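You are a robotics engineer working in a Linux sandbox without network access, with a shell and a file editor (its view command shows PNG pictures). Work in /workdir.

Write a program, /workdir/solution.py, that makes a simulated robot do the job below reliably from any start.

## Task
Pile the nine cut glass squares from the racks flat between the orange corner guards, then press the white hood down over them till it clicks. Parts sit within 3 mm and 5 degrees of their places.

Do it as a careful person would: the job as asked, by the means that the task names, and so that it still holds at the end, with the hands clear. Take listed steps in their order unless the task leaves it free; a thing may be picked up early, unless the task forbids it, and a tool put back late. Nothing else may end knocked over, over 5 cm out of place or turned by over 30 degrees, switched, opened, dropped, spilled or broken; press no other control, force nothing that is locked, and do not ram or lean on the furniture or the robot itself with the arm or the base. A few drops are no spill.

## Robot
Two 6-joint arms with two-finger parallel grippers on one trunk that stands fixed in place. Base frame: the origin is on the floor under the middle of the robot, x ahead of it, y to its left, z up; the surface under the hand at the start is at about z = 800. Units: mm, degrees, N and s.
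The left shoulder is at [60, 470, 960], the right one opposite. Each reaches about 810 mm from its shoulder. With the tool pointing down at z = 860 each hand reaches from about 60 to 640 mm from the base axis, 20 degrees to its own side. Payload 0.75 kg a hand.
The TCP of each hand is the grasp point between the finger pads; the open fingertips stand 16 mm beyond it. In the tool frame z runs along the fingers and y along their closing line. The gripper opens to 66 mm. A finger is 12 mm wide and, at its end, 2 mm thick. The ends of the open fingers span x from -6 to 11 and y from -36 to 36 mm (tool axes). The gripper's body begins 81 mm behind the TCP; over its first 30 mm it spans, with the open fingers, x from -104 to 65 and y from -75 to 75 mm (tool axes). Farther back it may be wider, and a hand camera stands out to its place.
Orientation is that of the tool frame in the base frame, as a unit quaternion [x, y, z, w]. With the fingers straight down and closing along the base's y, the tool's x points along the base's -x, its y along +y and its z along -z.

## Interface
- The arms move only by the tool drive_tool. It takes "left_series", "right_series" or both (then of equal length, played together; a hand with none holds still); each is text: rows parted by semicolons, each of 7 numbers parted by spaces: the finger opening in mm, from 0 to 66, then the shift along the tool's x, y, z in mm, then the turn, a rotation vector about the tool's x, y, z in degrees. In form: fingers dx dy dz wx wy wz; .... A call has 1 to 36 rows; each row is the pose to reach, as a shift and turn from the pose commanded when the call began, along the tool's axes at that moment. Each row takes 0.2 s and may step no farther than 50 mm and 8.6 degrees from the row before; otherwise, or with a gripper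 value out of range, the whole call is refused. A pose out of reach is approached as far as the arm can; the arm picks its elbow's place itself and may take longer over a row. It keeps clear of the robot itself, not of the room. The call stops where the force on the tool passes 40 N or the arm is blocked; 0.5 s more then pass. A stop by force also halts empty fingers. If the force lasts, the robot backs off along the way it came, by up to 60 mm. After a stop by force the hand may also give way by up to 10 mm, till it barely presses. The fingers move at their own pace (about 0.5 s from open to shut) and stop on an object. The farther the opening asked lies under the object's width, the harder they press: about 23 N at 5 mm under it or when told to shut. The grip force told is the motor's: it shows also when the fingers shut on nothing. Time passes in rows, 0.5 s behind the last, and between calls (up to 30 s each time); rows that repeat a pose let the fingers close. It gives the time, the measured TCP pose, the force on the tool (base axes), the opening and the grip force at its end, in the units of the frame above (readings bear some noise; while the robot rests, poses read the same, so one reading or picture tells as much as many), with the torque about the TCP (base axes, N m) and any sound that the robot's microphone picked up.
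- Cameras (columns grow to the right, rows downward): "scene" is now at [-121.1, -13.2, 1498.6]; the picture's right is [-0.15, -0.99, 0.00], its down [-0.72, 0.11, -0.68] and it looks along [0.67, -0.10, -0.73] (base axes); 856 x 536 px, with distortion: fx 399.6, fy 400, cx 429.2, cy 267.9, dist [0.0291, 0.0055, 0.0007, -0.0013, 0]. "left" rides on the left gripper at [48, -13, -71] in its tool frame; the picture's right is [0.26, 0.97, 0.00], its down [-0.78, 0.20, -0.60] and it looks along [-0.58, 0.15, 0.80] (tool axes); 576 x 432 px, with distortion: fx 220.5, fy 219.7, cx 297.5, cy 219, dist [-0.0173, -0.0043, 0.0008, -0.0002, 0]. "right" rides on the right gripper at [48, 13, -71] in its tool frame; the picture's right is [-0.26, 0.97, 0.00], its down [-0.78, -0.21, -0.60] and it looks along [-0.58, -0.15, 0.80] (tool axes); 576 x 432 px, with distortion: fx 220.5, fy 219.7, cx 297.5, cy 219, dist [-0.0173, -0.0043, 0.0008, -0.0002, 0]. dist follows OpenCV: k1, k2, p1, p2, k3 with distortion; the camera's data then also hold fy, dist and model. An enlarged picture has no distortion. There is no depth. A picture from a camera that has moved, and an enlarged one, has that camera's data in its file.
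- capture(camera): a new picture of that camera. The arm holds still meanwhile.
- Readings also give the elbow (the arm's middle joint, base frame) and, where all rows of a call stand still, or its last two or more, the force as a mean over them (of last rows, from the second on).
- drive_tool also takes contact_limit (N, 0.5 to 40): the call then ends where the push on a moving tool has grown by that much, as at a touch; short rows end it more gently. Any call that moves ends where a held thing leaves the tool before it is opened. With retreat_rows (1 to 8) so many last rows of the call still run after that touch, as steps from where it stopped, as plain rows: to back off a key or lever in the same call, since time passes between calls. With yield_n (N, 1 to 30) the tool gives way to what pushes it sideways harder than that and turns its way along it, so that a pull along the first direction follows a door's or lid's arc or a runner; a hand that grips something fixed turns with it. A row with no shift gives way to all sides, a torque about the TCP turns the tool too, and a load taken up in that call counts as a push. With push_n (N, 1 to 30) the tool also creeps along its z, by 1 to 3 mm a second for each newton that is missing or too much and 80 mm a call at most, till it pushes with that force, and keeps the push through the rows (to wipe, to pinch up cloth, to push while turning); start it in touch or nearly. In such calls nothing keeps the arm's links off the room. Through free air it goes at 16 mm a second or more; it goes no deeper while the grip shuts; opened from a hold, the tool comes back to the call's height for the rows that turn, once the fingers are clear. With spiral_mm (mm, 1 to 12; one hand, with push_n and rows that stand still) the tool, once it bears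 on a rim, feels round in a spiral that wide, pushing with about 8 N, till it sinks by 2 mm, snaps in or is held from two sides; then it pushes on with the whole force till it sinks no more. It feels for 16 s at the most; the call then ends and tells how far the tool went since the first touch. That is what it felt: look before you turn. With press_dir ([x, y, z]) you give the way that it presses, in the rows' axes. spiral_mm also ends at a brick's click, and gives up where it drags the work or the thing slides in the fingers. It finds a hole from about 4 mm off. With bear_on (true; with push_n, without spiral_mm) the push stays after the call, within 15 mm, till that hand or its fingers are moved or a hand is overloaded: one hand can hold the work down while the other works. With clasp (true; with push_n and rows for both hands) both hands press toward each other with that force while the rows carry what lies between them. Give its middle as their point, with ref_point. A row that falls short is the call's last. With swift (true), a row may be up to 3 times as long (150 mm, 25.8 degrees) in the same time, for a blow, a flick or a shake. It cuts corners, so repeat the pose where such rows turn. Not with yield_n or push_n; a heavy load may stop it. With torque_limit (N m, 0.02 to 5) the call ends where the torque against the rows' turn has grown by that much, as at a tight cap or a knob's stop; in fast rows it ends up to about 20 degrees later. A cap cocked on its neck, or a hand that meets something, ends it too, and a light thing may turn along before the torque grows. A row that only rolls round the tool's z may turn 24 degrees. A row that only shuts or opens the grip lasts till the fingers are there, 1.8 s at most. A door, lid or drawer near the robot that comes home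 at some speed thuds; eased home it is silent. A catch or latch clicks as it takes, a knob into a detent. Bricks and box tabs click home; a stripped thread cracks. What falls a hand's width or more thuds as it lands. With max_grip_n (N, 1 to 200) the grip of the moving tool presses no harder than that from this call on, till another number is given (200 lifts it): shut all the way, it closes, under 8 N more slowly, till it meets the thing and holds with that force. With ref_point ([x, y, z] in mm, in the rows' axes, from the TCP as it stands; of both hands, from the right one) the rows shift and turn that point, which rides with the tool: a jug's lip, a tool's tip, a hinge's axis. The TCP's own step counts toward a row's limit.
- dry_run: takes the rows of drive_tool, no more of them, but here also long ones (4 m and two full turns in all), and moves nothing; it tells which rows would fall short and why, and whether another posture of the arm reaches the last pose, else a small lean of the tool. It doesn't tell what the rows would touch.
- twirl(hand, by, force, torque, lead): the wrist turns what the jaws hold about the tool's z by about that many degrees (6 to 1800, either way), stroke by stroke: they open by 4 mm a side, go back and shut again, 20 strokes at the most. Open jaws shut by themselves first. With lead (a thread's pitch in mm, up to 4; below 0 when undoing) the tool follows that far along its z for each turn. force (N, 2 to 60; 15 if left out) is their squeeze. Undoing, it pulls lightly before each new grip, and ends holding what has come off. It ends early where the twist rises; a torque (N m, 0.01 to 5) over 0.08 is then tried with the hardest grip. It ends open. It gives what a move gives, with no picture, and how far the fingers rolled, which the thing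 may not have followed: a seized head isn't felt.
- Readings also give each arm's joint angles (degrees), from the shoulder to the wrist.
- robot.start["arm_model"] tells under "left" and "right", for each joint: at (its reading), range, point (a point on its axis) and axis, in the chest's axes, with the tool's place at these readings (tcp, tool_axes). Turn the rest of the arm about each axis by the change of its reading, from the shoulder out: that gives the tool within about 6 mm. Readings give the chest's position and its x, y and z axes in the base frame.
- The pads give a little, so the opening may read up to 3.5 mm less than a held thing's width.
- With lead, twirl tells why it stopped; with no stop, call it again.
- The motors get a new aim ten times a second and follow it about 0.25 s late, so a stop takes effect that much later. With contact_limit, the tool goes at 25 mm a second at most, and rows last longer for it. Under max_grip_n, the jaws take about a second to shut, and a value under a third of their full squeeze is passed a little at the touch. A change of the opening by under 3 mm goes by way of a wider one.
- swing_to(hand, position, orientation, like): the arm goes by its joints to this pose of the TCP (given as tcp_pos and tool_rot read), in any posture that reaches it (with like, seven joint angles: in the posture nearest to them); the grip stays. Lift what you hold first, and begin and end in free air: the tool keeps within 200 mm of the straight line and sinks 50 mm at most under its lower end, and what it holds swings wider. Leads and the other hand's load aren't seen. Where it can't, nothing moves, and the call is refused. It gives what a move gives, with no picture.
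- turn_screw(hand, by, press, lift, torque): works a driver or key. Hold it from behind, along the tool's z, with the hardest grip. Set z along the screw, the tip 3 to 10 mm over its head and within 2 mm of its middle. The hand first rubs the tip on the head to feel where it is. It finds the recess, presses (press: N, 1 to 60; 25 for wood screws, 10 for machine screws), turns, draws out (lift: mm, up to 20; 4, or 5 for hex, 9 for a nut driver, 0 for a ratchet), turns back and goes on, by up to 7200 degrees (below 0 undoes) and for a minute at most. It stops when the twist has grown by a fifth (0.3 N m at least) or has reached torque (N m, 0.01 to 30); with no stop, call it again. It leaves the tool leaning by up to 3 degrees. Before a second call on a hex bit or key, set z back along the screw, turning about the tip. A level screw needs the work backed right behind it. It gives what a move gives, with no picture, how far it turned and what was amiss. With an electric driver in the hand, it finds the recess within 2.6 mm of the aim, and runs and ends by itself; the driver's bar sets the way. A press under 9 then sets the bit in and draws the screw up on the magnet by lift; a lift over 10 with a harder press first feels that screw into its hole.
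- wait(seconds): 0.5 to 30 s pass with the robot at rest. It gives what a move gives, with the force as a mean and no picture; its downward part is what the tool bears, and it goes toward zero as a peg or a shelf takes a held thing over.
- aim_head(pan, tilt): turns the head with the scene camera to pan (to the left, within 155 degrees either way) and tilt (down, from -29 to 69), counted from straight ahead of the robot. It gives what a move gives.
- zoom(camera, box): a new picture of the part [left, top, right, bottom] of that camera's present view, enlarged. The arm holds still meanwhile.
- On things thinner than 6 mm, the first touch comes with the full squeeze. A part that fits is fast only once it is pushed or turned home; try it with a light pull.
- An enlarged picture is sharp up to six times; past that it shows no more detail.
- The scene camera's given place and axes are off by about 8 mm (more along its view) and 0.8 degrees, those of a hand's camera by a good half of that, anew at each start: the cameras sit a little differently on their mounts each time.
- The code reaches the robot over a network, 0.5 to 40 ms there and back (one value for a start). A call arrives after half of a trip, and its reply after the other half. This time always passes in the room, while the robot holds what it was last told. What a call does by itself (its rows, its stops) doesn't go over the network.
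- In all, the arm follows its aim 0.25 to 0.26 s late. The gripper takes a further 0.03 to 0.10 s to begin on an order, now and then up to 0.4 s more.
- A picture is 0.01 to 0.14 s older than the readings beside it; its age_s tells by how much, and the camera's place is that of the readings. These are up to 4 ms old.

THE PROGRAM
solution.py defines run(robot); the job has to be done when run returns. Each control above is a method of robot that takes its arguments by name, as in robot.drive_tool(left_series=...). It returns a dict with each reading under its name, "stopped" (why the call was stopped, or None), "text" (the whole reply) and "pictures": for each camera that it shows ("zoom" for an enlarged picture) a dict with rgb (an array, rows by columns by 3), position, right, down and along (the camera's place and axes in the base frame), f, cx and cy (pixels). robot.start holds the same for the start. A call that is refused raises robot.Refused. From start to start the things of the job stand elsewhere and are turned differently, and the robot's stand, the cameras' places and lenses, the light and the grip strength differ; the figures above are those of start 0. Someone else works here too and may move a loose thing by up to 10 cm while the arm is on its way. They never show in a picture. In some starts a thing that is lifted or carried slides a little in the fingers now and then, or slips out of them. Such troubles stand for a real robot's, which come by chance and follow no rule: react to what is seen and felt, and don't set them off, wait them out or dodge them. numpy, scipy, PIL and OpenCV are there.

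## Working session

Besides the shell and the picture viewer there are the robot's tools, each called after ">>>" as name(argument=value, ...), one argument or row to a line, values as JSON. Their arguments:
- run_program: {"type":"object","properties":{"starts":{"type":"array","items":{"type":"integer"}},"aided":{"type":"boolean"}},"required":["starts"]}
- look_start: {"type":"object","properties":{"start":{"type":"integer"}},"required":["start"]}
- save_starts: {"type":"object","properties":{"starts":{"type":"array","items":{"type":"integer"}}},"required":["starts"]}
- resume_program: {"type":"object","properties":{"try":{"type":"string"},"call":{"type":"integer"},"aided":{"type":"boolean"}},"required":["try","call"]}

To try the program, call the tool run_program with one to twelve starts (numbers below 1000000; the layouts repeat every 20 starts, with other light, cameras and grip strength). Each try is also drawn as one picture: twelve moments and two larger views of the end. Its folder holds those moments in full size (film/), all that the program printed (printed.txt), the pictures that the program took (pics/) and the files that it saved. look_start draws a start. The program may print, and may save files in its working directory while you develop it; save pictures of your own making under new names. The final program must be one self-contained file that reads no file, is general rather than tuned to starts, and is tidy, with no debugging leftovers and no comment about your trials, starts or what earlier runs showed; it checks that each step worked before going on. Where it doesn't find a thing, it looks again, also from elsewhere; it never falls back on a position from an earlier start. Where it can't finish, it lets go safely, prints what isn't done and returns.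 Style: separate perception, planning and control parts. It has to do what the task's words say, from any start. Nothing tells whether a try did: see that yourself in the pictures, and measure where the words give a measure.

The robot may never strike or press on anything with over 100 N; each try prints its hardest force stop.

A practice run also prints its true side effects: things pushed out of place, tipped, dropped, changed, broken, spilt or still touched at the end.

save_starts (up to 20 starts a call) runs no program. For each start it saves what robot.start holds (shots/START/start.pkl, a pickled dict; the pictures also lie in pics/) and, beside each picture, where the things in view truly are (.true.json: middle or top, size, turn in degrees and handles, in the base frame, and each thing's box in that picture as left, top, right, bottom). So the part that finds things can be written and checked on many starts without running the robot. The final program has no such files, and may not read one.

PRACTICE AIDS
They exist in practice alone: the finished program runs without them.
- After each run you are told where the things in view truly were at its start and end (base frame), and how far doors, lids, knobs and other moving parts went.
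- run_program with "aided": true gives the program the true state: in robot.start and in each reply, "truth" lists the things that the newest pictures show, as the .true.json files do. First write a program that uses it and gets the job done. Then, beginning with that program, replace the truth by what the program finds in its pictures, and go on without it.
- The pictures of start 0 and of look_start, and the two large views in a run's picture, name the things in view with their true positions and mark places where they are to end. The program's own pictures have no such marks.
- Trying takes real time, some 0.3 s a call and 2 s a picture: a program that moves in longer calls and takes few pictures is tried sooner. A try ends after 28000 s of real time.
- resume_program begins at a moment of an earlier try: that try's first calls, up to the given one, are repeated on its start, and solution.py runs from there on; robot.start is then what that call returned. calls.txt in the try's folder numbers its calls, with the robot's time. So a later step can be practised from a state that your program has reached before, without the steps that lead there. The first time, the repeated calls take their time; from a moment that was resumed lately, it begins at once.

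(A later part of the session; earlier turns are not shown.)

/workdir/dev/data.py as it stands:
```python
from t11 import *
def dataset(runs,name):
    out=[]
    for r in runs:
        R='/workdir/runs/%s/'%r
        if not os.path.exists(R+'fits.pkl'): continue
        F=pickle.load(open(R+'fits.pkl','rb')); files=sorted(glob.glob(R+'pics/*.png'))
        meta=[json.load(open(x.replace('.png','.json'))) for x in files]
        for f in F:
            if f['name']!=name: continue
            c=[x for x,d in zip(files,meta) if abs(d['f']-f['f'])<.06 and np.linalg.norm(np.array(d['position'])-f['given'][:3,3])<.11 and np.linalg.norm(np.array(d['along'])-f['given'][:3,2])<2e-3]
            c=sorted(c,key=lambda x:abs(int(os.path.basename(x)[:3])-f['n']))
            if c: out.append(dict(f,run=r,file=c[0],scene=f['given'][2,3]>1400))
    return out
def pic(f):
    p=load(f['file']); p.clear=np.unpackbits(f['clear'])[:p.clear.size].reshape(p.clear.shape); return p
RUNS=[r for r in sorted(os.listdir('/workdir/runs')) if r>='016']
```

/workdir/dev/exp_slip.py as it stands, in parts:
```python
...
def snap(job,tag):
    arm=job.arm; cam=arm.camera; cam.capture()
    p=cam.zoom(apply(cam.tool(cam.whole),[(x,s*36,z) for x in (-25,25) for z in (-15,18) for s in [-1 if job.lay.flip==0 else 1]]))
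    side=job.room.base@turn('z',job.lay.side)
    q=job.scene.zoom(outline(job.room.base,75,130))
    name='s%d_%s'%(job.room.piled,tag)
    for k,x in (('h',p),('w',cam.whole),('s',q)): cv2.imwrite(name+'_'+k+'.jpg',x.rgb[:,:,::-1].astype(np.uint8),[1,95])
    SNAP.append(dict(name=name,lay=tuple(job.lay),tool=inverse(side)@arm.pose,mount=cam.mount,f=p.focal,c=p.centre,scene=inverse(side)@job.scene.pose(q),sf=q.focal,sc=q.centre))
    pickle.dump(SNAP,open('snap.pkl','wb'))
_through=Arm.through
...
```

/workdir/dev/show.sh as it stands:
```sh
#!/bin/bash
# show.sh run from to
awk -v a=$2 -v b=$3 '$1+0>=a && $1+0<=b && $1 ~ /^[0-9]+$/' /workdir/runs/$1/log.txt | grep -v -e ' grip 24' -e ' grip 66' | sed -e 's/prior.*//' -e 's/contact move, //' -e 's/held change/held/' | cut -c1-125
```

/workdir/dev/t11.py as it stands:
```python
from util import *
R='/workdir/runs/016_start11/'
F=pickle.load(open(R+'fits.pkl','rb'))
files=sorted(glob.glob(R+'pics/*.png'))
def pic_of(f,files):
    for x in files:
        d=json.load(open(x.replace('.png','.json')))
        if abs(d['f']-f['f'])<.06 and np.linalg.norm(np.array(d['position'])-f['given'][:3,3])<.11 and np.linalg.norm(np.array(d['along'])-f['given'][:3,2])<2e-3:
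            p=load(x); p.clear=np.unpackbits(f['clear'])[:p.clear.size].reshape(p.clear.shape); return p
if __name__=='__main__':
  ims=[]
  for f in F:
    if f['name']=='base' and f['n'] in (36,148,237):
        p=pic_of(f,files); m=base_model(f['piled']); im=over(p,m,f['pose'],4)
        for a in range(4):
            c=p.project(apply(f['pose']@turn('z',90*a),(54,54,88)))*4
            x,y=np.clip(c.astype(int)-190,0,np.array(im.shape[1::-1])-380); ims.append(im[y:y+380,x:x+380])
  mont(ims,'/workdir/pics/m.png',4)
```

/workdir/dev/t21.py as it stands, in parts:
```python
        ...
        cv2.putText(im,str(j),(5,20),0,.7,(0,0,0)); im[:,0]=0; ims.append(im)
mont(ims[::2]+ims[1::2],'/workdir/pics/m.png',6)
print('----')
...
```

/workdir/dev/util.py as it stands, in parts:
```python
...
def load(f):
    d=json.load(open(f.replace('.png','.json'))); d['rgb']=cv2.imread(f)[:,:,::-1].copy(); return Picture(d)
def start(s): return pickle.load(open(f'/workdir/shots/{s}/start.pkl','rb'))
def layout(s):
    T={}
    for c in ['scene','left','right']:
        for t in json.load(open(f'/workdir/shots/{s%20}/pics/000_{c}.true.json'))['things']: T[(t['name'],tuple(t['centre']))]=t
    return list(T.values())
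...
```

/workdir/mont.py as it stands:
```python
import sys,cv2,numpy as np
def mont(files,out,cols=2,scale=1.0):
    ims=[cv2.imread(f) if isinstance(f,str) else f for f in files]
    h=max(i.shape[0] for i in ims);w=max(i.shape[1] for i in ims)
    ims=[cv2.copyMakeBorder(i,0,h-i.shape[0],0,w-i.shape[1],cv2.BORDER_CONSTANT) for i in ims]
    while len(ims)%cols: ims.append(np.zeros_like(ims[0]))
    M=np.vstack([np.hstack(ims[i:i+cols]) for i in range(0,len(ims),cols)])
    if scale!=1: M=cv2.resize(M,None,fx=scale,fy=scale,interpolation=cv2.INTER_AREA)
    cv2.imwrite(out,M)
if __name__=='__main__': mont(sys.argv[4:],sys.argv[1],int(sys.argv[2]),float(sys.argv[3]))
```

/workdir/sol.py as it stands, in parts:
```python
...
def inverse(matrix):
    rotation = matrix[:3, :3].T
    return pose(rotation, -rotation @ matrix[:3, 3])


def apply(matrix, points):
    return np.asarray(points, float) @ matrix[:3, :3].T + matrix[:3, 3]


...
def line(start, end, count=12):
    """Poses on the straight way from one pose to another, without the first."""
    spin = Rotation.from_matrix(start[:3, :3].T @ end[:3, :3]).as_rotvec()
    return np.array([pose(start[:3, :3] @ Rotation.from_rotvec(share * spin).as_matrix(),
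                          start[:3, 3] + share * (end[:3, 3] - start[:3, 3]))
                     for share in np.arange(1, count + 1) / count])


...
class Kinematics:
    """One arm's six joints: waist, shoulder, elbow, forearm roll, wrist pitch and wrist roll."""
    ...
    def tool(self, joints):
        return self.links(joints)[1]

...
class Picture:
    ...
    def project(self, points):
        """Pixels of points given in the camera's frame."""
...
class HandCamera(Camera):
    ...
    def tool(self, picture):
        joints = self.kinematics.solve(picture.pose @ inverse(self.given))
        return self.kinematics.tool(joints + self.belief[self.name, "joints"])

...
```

```bash
cd /workdir/dev; cat > t23.py <<'E'
from util import *
R='/workdir/runs/020_start2/'; ims=[]
for d in pickle.load(open(R+'snap.pkl','rb')):
    if d['name'][3] not in '02' or d['name'][1]=='7': continue
    im=cv2.imread(R+d['name']+'_h.jpg'); s=-1 if d['lay'][1]==0 else 1
    pr=lambda P:(lambda c:c[:,:2]/c[:,2:]*d['f']+d['c'])(apply(inverse(d['mount']),P))
    for rest in (0,5,10,15,20):
        a,b=pr([(x,s*(33+.085*rest),16-rest) for x in (-14,22)]).astype(int); cv2.line(im,tuple(a),tuple(b),(0,255,255),1)
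    c=pr([(3,s*34,4)])[0].astype(int); x,y=np.clip(c-130,0,np.array(im.shape[1::-1])-260); im=cv2.resize(im[y:y+260,x:x+260],None,fx=1.8,fy=1.8,interpolation=cv2.INTER_CUBIC)
    im=(255*(im/255.)**.7).astype(np.uint8); cv2.putText(im,d['name']+str(d['lay']),(5,20),0,.7,(255,255,255)); ims.append(im)
    print(d['name'],d['lay'],'tip',apply(d['tool'],(3,s*33,16)))
mont(ims[::2]+ims[1::2],'/workdir/pics/m.png',3)
E
python3 t23.py; grep -n "held change" ../runs/020_start2/log.txt | tail -7
```

```text
s3_0open (0, 0, 38) tip [-39.43   1.82  87.91]
s3_2end (0, 0, 38) tip [-41.     1.78  61.78]
s8_0open (0, 180, 45) tip [-34.84  -3.38 124.62]
s8_2end (0, 180, 45) tip [-42.43  -4.7   88.29]
s9_0open (270, 180, 38) tip [-39.92  -1.45 116.85]
s9_2end (270, 180, 38) tip [-43.71  -0.36  93.06]
183:236 held change [0.2 -0.0 0.8 -0.5 0.2 -0.0] in base [55.3 54.9 79.3 55.2 -54.1 80.3]
200:272 held change [-1.0 -0.1 1.9 -0.0 0.1 0.2] in base [21.9 112.0 192.7 21.2 3.0 192.4]
204:277 held change [0.5 0.0 1.2 -0.0 -0.1 0.2] in base [47.4 53.7 106.4 47.7 -55.3 106.4]
208:280 held change [0.3 0.1 0.9 0.2 0.0 -0.0] in base [54.9 54.5 84.0 54.9 -54.5 84.2]
225:318 held change [0.5 -0.5 3.7 -0.2 1.1 -0.2] in base [15.9 -24.1 197.0 14.2 -133.1 197.6]
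229:322 held change [-0.1 0.1 0.9 0.1 0.9 -0.1] in base [49.3 54.1 106.6 47.7 -54.9 107.3]
233:325 held change [-0.2 0.1 0.5 0.3 0.4 0.1] in base [53.8 54.8 88.4 53.4 -54.2 88.5]
```

View /workdir/pics/m.png

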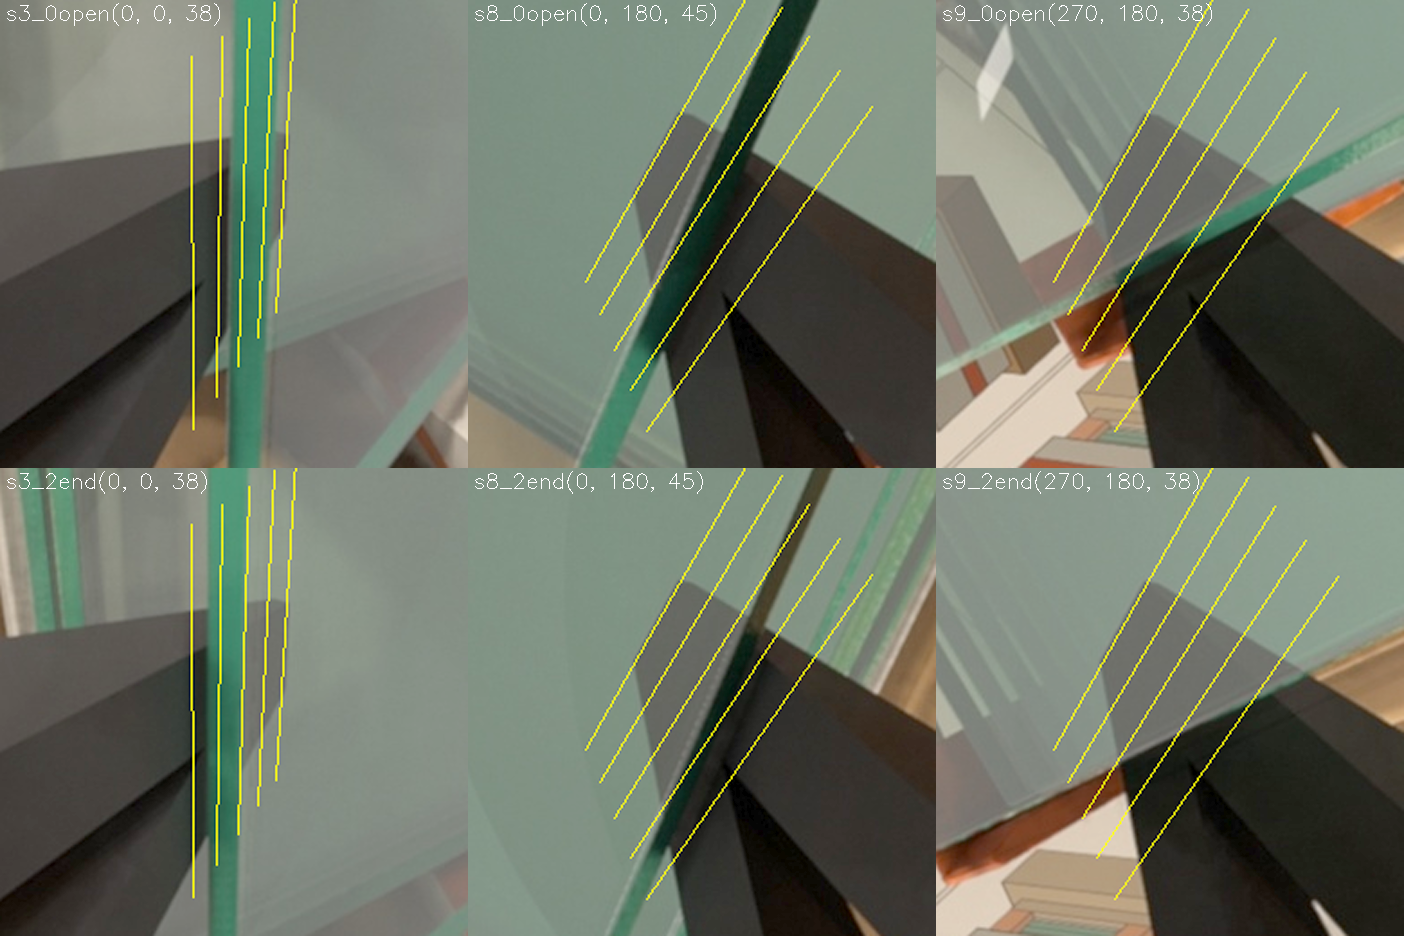

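```bash
cd /workdir; python3 - <<'E'
import re,glob
for f in sorted(glob.glob('runs/0[12][0-9]*/log.txt')):
    if f<'runs/016': continue
    out=[];cur=None
    for l in open(f):
        m=re.search(r'PICK (\d) (\w+) \(\((.*?), (.*?)\), (\d+), (-?\d+), (\d+)',l)
        if m: cur=['%s%s f%s l%s d%s:'%(m[1],m[2][0],m[5],m[6],m[7]),[]]; out.append(cur)
        if 'COVER' in l: cur=None
        m=re.search(r'held change \[(.*?)\]',l)
        if m and cur: cur[1].append(float(m[1].split()[2]))
    print(f[5:-8],' | '.join(a+'%.1f/%.1f'%(b[0],sum(b)) for a,b in out if b))
E
cd dev; cat > t24.py <<'E'
from data import *
ims=[]
for d in dataset(['020_start2'],'pane'):
    if d['n'] in (272,280,318,325):
        ims.append(cv2.imread('/workdir/runs/020_start2/o%03d_pane.jpg'%d['n']))
mont(ims,'/workdir/pics/m.png',2,1.3)
E
python3 t24.py
```

```text
016_start11 
017_start14 
018_start2 0l f0 l0 d0:1.4/10.0
018_start8 0l f0 l0 d0:-0.2/5.8 | 1l f0 l0 d0:1.0/1.0 | 2l f0 l0 d0:1.3/1.6 | 3l f0 l0 d0:0.4/1.3 | 4l f0 l0 d70:0.9/1.3 | 5l f180 l15 d0:4.0/4.0 | 6r f0 l0 d0:10.7/10.9 | 7r f0 l0 d0:10.3/11.2 | 8r f0 l0 d0:9.5/10.6
019_start18 0r f180 l-15 d0:0.7/2.0 | 1r f180 l-15 d0:0.4/1.5 | 2r f180 l-15 d0:0.2/1.1 | 3l f0 l-15 d0:0.6/1.3 | 4l f0 l-15 d0:0.7/1.4 | 5l f0 l-15 d70:0.8/1.7 | 6l f0 l-15 d70:4.0/7.0 | 7l f0 l-15 d70:0.4/1.0 | 8l f0 l-30 d70:3.8/6.2
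019_start2 0l f0 l0 d0:0.2/0.6 | 1l f0 l0 d0:3.4/7.0 | 2l f0 l0 d70:0.9/8.6 | 3r f180 l0 d0:0.8/2.2 | 4r f180 l0 d0:0.7/2.0 | 5r f0 l0 d0:0.2/1.2 | 6l f180 l15 d70:2.0/3.9 | 7l f180 l15 d70:1.8/3.9 | 8l f0 l-30 d70:0.5/1.4
019_start5 0l f0 l0 d0:0.8/1.7 | 1l f0 l0 d0:0.3/1.2 | 2l f0 l0 d0:-0.5/-0.4
019_start9 0l f0 l0 d0:0.8/1.8 | 1l f0 l0 d0:0.7/1.5 | 2l f0 l0 d0:0.3/0.9 | 3l f0 l0 d70:0.7/1.6 | 4l f0 l-15 d70:0.1/1.2 | 5l f0 l-15 d70:0.5/1.1 | 6l f0 l-30 d70:-0.5/-0.5 | 7l f0 l-30 d70:-0.8/-0.8
020_start2 0l f0 l0 d0:0.3/1.5 | 1l f0 l0 d70:0.5/1.0 | 2l f0 l0 d70:0.5/1.0 | 3r f180 l0 d0:1.0/2.3 | 4r f0 l0 d0:2.0/3.8 | 5r f0 l0 d0:0.6/1.7 | 6l f180 l15 d70:2.0/4.0 | 7l f180 l15 d70:1.9/4.0 | 8l f0 l-30 d70:3.7/5.1
```

View /workdir/pics/m.png

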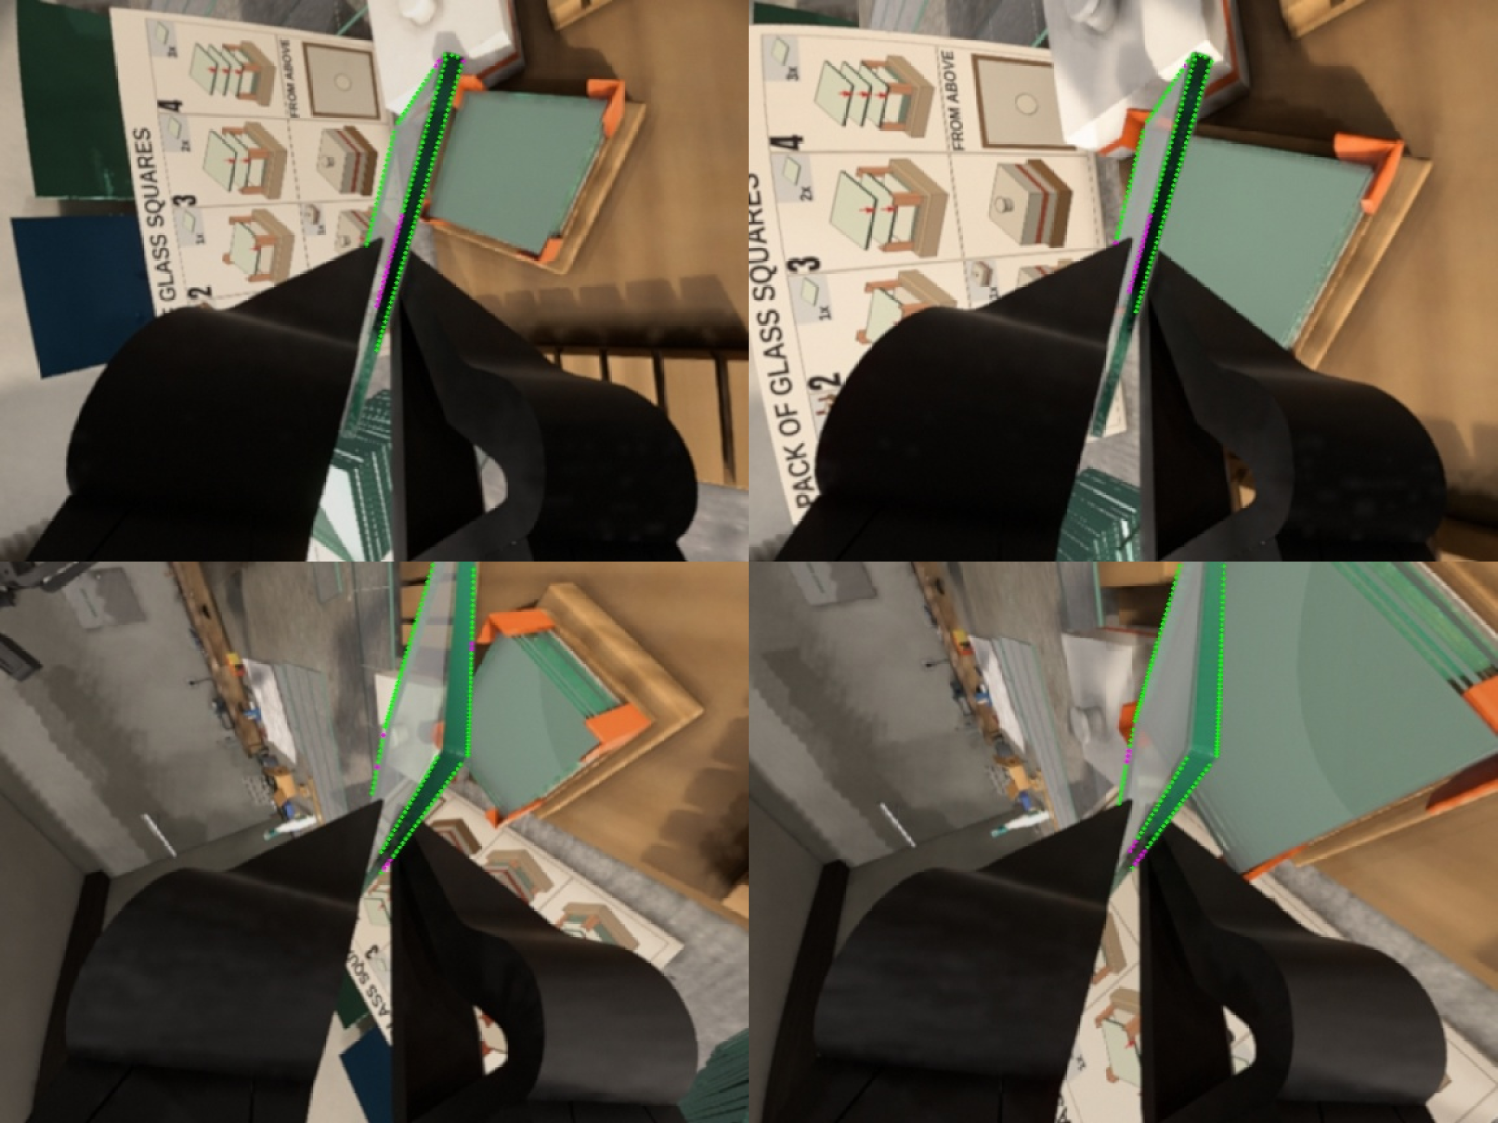

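```bash
cd /workdir; n=$(grep 'PICK 6' runs/018_start8/log.txt | cut -d' ' -f1); dev/show.sh 018_start8 $n $((n+24)); f=$(awk -v a=$n '$1>a && $2=="pane"{print $1}' runs/018_start8/log.txt | head -3); python3 mont.py pics/m.png 3 1.1 $(for x in $f; do printf "runs/018_start8/o%03d_pane.jpg " $x; done); tail -9 runs/018_start8/log.txt
```

```text
160 base [0.7 0.0 -0.1 -0.1 0.1 -0.0] sup 0.80/223 z2 0 
160 pile [-0.0 0.5 2.0 0.2 -0.1 0.0] sup 0.99/89 z2 1 
160 PICK 6 right ((-116.0, -200.0), 0, 0, 0) 1.2s
163 rack [-5.1 -10.5 -1.2 -1.2 0.6 -1.4] sup 1.00/192 z2 1 
165 rack [0.2 -1.2 -0.9 0.4 -0.0 -0.1] sup 0.99/252 z2 1 
167 settle 1 moves, miss 0.3
168 settle 1 moves, miss 1.1
169 grip 0 4.6
170 LAY Lay(side=90, flip=0, tilt=66)
172 pane [-2.4 -0.3 2.9 -0.5 -0.0 -0.4] sup 0.79/139 z2 2 
172 pane [-2.3 -2.0 10.7 -1.3 -0.1 -0.2] sup 0.90/131 z2 2 
172 held [-2.3 -2.6 10.7 -1.3 -0.1 -0.2] in base [68.3 -67.8 178.7 67.8 41.2 178.9]
173 base [-1.9 4.6 -0.7 0.6 0.1 0.1] sup 0.60/91 z2 7 
177 settle 3 moves, miss 0.6
178 pane [0.3 -0.3 -0.0 0.3 0.3 0.3] sup 0.86/127 z2 1 
178 held [0.2 -0.1 -0.0 0.3 0.3 0.3] in base [48.8 -53.9 105.3 49.0 55.1 106.0]
178 base [0.1 0.3 -0.2 -0.0 0.0 0.0] sup 0.64/53 z2 0 
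179 off [-0.0 0.5 1.5] 0.1 deg
180 pane [0.1 -0.1 0.2 0.0 -0.1 0.1] sup 0.88/126 z2 0 
180 held [0.2 -0.1 0.2 0.0 -0.1 0.1] in base [53.5 -54.3 77.3 53.8 54.7 77.3]
182 off [1.0 -0.2 2.0] 0.3 deg
183 off [0.3 0.8 -1.3] 0.1 deg
level [810.2]
('scene', 'mount') [3.7 -2.4 14.9 -0.7 -1.0 -0.3]
('left', 'mount') [1.7 -2.0 4.6 0.0 0.2 -0.3]
('left', 'joints') [2.8 0.7 -0.7 -9.1 -0.2 4.3]
('right', 'mount') [3.0 -2.5 -2.1 0.5 -0.6 -0.4]
('right', 'joints') [0.6 0.3 -1.1 -0.5 -0.4 -0.9]
board [393.5 -7.3 -0.8]
base [353.5 -31.4 -21.4]
hood [465.8 -206.1 -0.6]
```

View /workdir/pics/m.png

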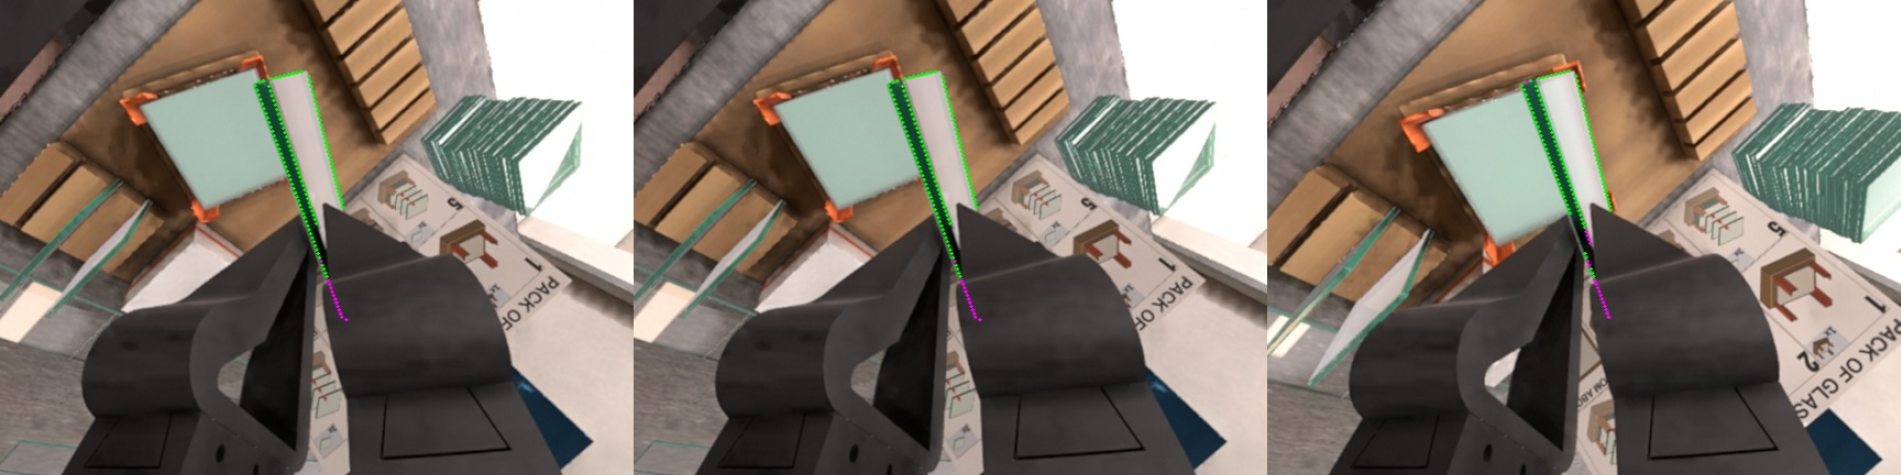

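```bash
cd /workdir/dev; sed -e "s/if d\['name'\]\[3\] not in '02' or d\['name'\]\[1\]=='7': continue/if d['name'][3] not in '2345' or d['name'][1] not in '79': continue/" -e "s/mont(ims\[::2\]+ims\[1::2\],'\/workdir\/pics\/m.png',3)/mont(ims,'\/workdir\/pics\/m.png',4,.85)/" t23.py > t25.py; python3 t25.py
```

```text
s7_2end (0, 180, 45) tip [-42.22  -6.43  79.87]
s7_3pull (0, 180, 45) tip [-45.55  -4.94  79.7 ]
s7_4pull (0, 180, 45) tip [-51.29  -5.02  79.63]
s7_5pull (0, 180, 45) tip [-57.08  -6.38  78.31]
s9_2end (270, 180, 38) tip [-43.71  -0.36  93.06]
s9_3pull (270, 180, 38) tip [-46.36   0.45  93.84]
s9_4pull (270, 180, 38) tip [-50.74  -0.44  90.41]
s9_5pull (270, 180, 38) tip [-54.11  -0.85  90.11]
```

View /workdir/pics/m.png

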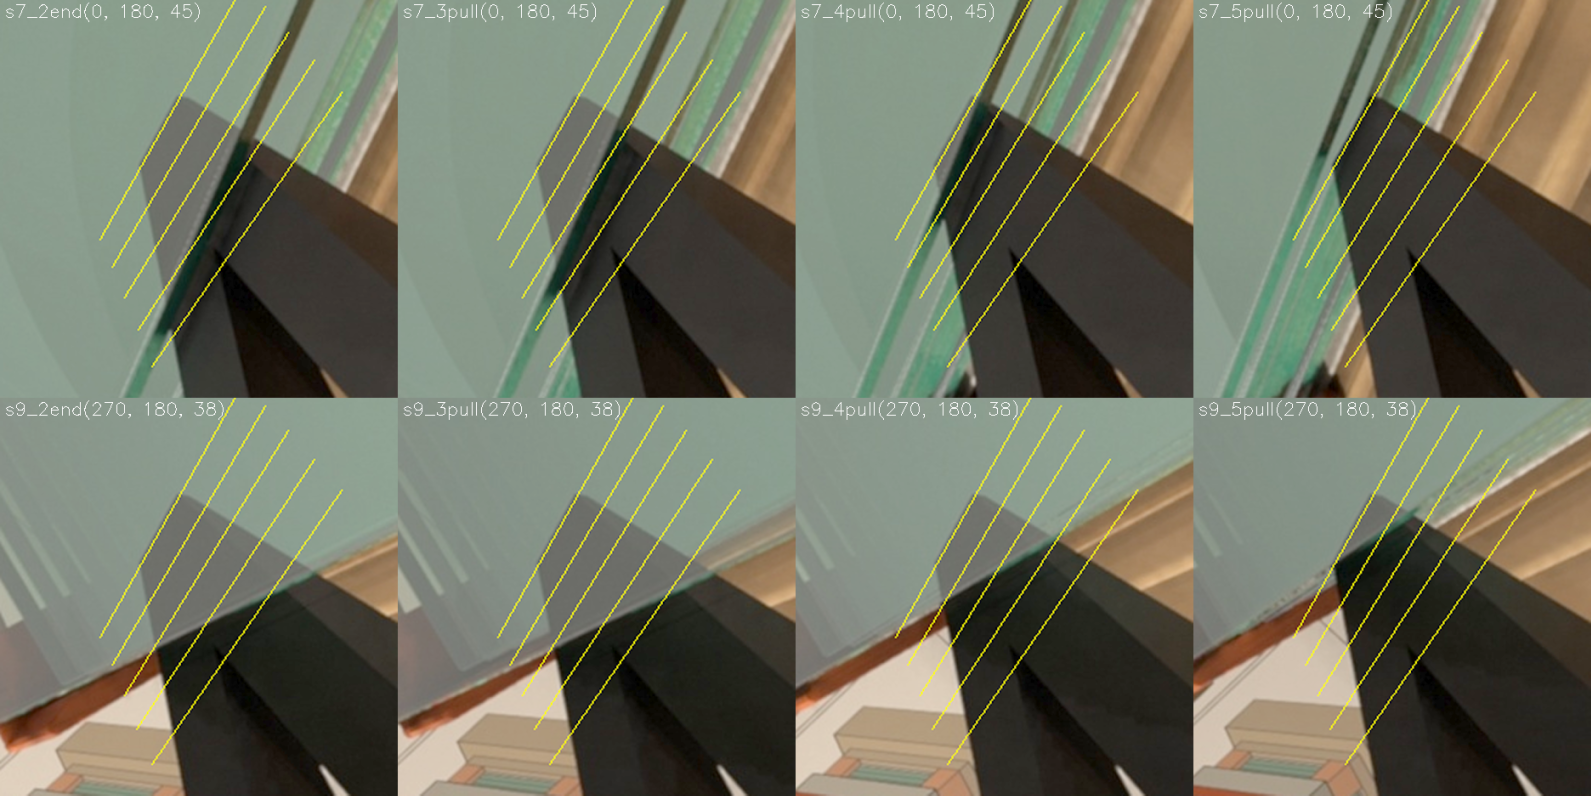

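```bash
cd /workdir/dev; python3 - <<'E'
from util import *
K=Kinematics(start(2),'left')
for m in pickle.load(open('/workdir/runs/020_start2/moves.pkl','rb')):
    if 22<=m['n']<=38: print(m['n'],'goal',K.tool(m['goal'])[:3,3],'off',K.tool(m['end'])[:3,3]-K.tool(m['goal'])[:3,3],m['end']-m['goal'],m['force'])
print(layout(2)[1])
E
cd ..; python3 mont.py pics/m.png 2 1.2 runs/020_start2/o021_base.jpg runs/020_start2/o035_base.jpg
```

```text
22 goal [438.   -78.89 992.74] off [ 1.24  1.09 -0.9 ] [-0.12  0.13 -0.19  0.18  0.32 -0.17] [-2.1, 3.2, -2.1]
23 goal [438.   -78.89 980.74] off [-1.08 -0.11 -1.12] [ 0.07 -0.06  0.28 -0.02 -0.16  0.2 ] [-0.4, -2.3, -0.2]
24 goal [438.   -78.89 980.74] off [-0.88 -0.01 -1.21] [ 0.04 -0.06  0.29 -0.02 -0.19  0.19] [-1.3, 2.7, -1.8]
26 goal [438.23 -79.69 980.79] off [-0.26  0.56 -6.56] [-0.02  0.44  0.13  0.2   0.1   0.01] [-1.0, 1.5, -2.3]
27 goal [438.23 -79.69 980.79] off [ 0.66  0.61 -5.2 ] [-0.05  0.35  0.26 -0.4  -0.18  0.43] [3.6, -8.0, 0.8]
28 goal [438.23 -79.69 980.79] off [ 0.16 -0.15 -4.71] [-0.06  0.4  -0.03  0.33 -0.06 -0.16] [0.7, -4.4, -1.6]
29 goal [438.23 -79.69 980.79] off [ 0.27  0.1  -4.29] [ 0.    0.32  0.17 -0.34 -0.15  0.57] [1.3, -1.0, -2.3]
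30 goal [438.23 -79.69 980.79] off [-0.35  0.16 -3.88] [ 0.04  0.29  0.04 -0.    0.12  0.07] [1.9, -6.5, -1.3]
31 goal [438.23 -79.69 980.79] off [ 0.16 -0.04 -3.27] [-0.    0.31 -0.06  0.03  0.06  0.01] [3.6, -5.1, -1.1]
33 goal [438.03 -79.78 981.03] off [-1.3   0.05 -2.72] [ 0.08  0.04  0.3   0.05 -0.08  0.1 ] [-0.4, 0.3, -2.2]
34 goal [438.03 -79.78 981.03] off [-0.62 -0.21  0.52] [ 0.12  0.08 -0.32  0.08  0.52 -0.27] [-0.4, 0.1, -1.8]
36 goal [438.61 -80.34 964.19] off [ 1.2  -1.34  4.3 ] [-0.06  0.01 -0.66  0.35  0.12  0.06] [1.8, -4.1, 0.7]
37 goal [438.61 -80.34 944.19] off [-0.88 -2.59 16.36] [ 0.19 -1.09 -0.55  0.09  0.19  0.27] [-5.4, 6.7, 5.6]
38 goal [ 437.74  -82.93 1011.33] off [-1.21  0.75 -2.14] [ 0.07 -0.08  0.37  0.04  0.1  -0.38] [-3.1, 7.2, -3.4]
{'name': 'cut glass square', 'centre': [348.0, 130.0, 871.0], 'size': [109.0, 109.0, 5.0], 'yaw': -90.0, 'tilt': 90, 'foot_top_z': [817.0, 926.0], 'box': [504, 51, 611, 103]}
```

View /workdir/pics/m.png

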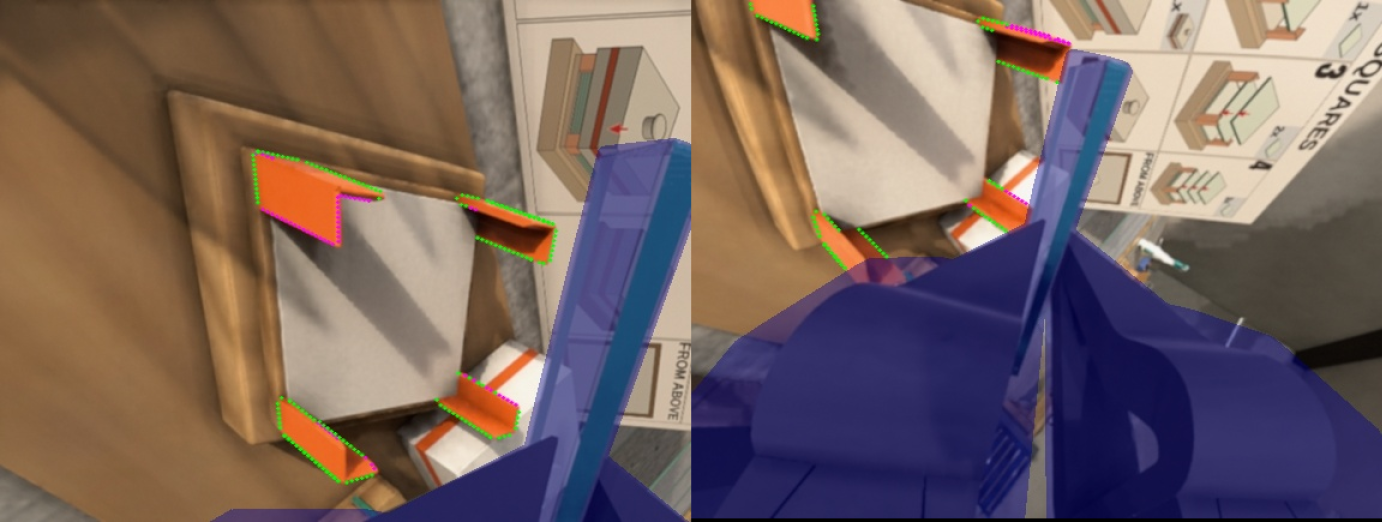

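```bash
cd /workdir; dev/show.sh 020_start2 42 62; echo; grep -n -B12 -A12 "does not go in" runs/019_start2/log.txt | sed -e 's/prior.*//' | grep -e held -e SAID -e LAY -e base | cut -c1-130 | head -24; python3 mont.py pics/m.png 2 1.5 runs/020_start2/o020_pane.jpg runs/020_start2/o035_pane.jpg
```

```text
42 rack [-0.1 -2.7 0.4 -0.0 -0.1 0.0] sup 0.98/338 z2 0 
43 base [0.0 0.0 -0.1 -0.1 0.1 0.0] sup 0.93/199 z2 0 
44 hood [0.3 -0.1 -0.3 0.1 0.0 0.0] sup 0.94/449 z2 0 
44 LAY Lay(side=0, flip=0, tilt=38)
46 pane [-0.2 0.1 0.2 -0.4 -0.6 0.1] sup 1.00/143 z2 0 
46 held [0.1 -0.1 0.2 -0.4 -0.6 0.1] in base [-18.8 -39.9 178.1 -17.5 69.1 178.7]
47 base [-0.1 0.5 -0.3 -0.1 0.2 -0.0] sup 0.76/280 z2 1 
49 settle 1 moves, miss 1.4
50 pane [-0.0 0.1 -0.0 0.1 -0.2 -0.0] sup 0.99/140 z2 0 
50 held [0.1 0.1 -0.0 0.1 -0.2 -0.0] in base [47.1 -53.5 107.5 47.2 55.5 107.7]
50 base [-0.2 -0.4 0.3 0.0 0.1 0.2] sup 0.70/124 z2 1 
54 off [0.5 0.9 -0.6] 0.2 deg
55 pane [-0.5 0.0 0.1 0.0 -0.9 0.1] sup 0.95/141 z2 0 
55 held [-0.1 0.0 0.1 0.0 -0.9 0.1] in base [52.2 -55.0 46.4 53.4 54.0 45.7]
57 off [-2.8 -3.0 0.4] 0.4 deg
58 off [-2.4 -3.0 -0.5] 0.6 deg
61 base [0.3 -0.2 -0.3 -0.2 0.2 -0.0] sup 0.92/260 z2 1 
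61 pile [0.2 -0.5 -0.0 0.2 -0.3 -0.2] sup 0.99/78 z2 1 
61 PICK 1 left ((-54.0, 200.0), 0, 0, 70) 2.9s

70-84 held change [-0.0 0.1 0.4 0.1 1.0 -0.1] in base [48.1 -53.0 106.0 46.7 56.0 107.0]
71-84 base [0.3 -0.7 0.6 0.1 0.1 0.1] sup 0.62/116 z2 1 
74-89 held change [0.4 0.2 0.7 0.2 1.6 -0.4] in base [48.7 -51.4 107.0 45.9 57.6 108.7]
75-89 base [0.1 -0.1 0.5 0.0 0.1 0.1] sup 0.69/120 z2 0 
78-93 held change [-0.6 0.1 0.5 -0.1 -0.2 0.0] in base [48.3 -55.9 108.1 48.7 53.1 108.1]
79-93 base [-0.2 0.1 -0.2 0.0 0.1 0.1] sup 0.73/126 z2 0 
80:95 SAID Setback: the pane does not go in between the guards.
83-101 base [-0.2 -0.0 0.0 -0.1 0.1 0.0] sup 0.82/190 z2 0 
85-102 LAY Lay(side=0, flip=180, tilt=38)
87-105 held change [0.4 0.2 1.2 -0.0 -2.7 0.4] in base [0.2 54.6 202.9 3.7 -54.3 198.6]
88-106 base [-1.2 0.6 -0.5 -0.0 0.2 -0.0] sup 0.78/185 z2 1 
91-111 held change [0.2 0.1 1.3 -0.2 1.2 0.0] in base [49.5 51.7 106.2 47.4 -57.3 107.7]
92-111 base [-0.8 -0.0 -0.3 -0.0 -0.1 -0.1] sup 0.68/71 z2 1 
```

View /workdir/pics/m.png

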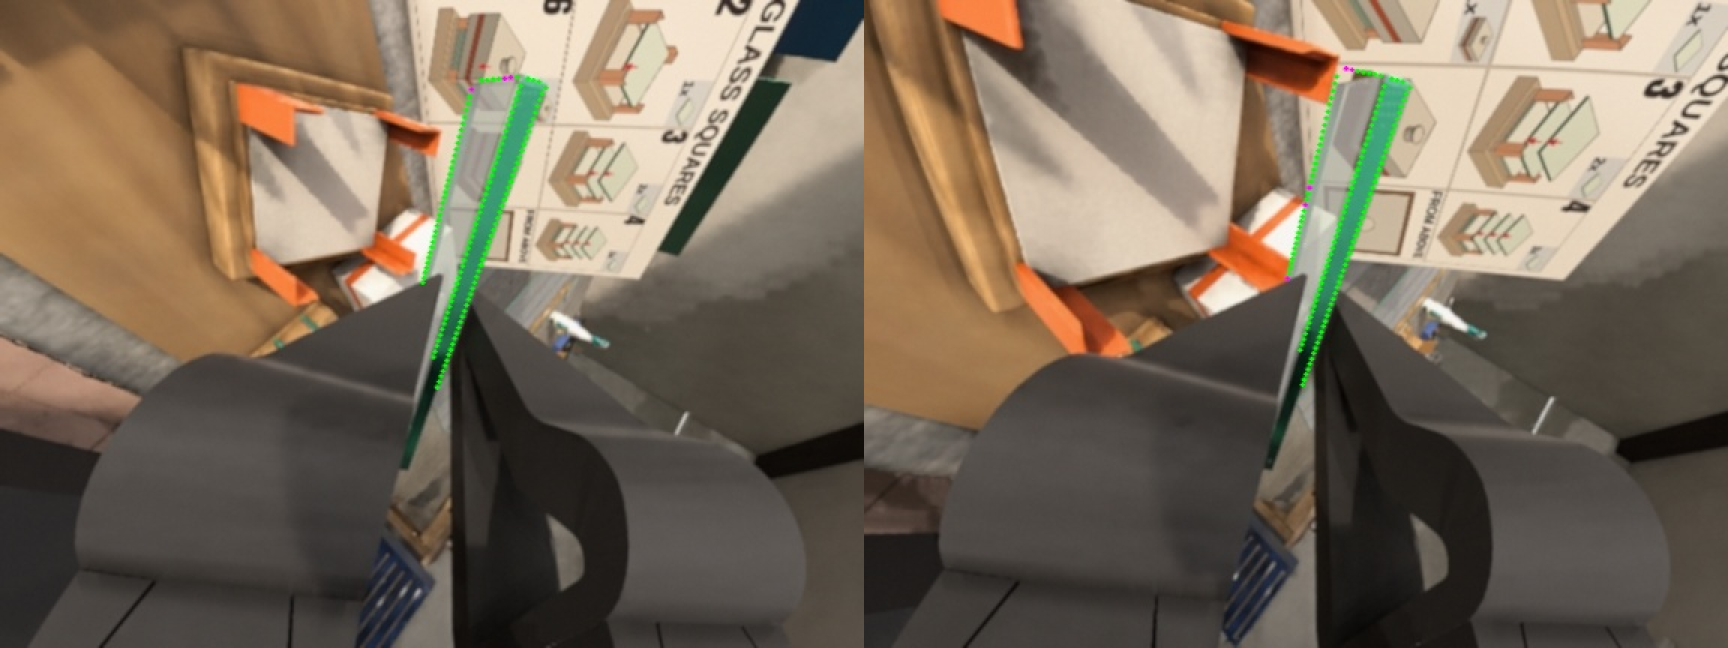

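```bash
cd /workdir/dev; cat > t26.py <<'E'
from data import *
RR=[r for r in RUNS if r>='018']
P=dataset(RR,'pane'); B=[d for d in dataset(RR,'base') if not d['scene'] and d['f']>230]; ims=[]
for b in B:
    c=[p for p in P if p['run']==b['run'] and p['n']==b['n']-1]
    if not c: continue
    p=pic(b); px=p.project(apply(c[-1]['pose'],[(54.5,0,0),(54.5,0,109),(-54.5,0,0),(-54.5,0,109)]))
    ok=[k for k in (0,2) if np.all((px[k:k+2]>15)&(px[k:k+2]<p.size-15))]
    if not ok: continue
    m=px[ok[0]:ok[0]+2].mean(0); x,y=np.clip(m.astype(int)-(70,50),0,p.size-(140,100))
    ims.append(cv2.resize(cv2.imread(b['file'])[y:y+100,x:x+140],None,fx=2.4,fy=2.4,interpolation=cv2.INTER_CUBIC))
print(len(ims),len(B)); mont([ims[i] for i in np.linspace(0,len(ims)-1,min(20,len(ims))).astype(int)],'/workdir/pics/m.png',5)
E
python3 t26.py
```

```text
24 70
```

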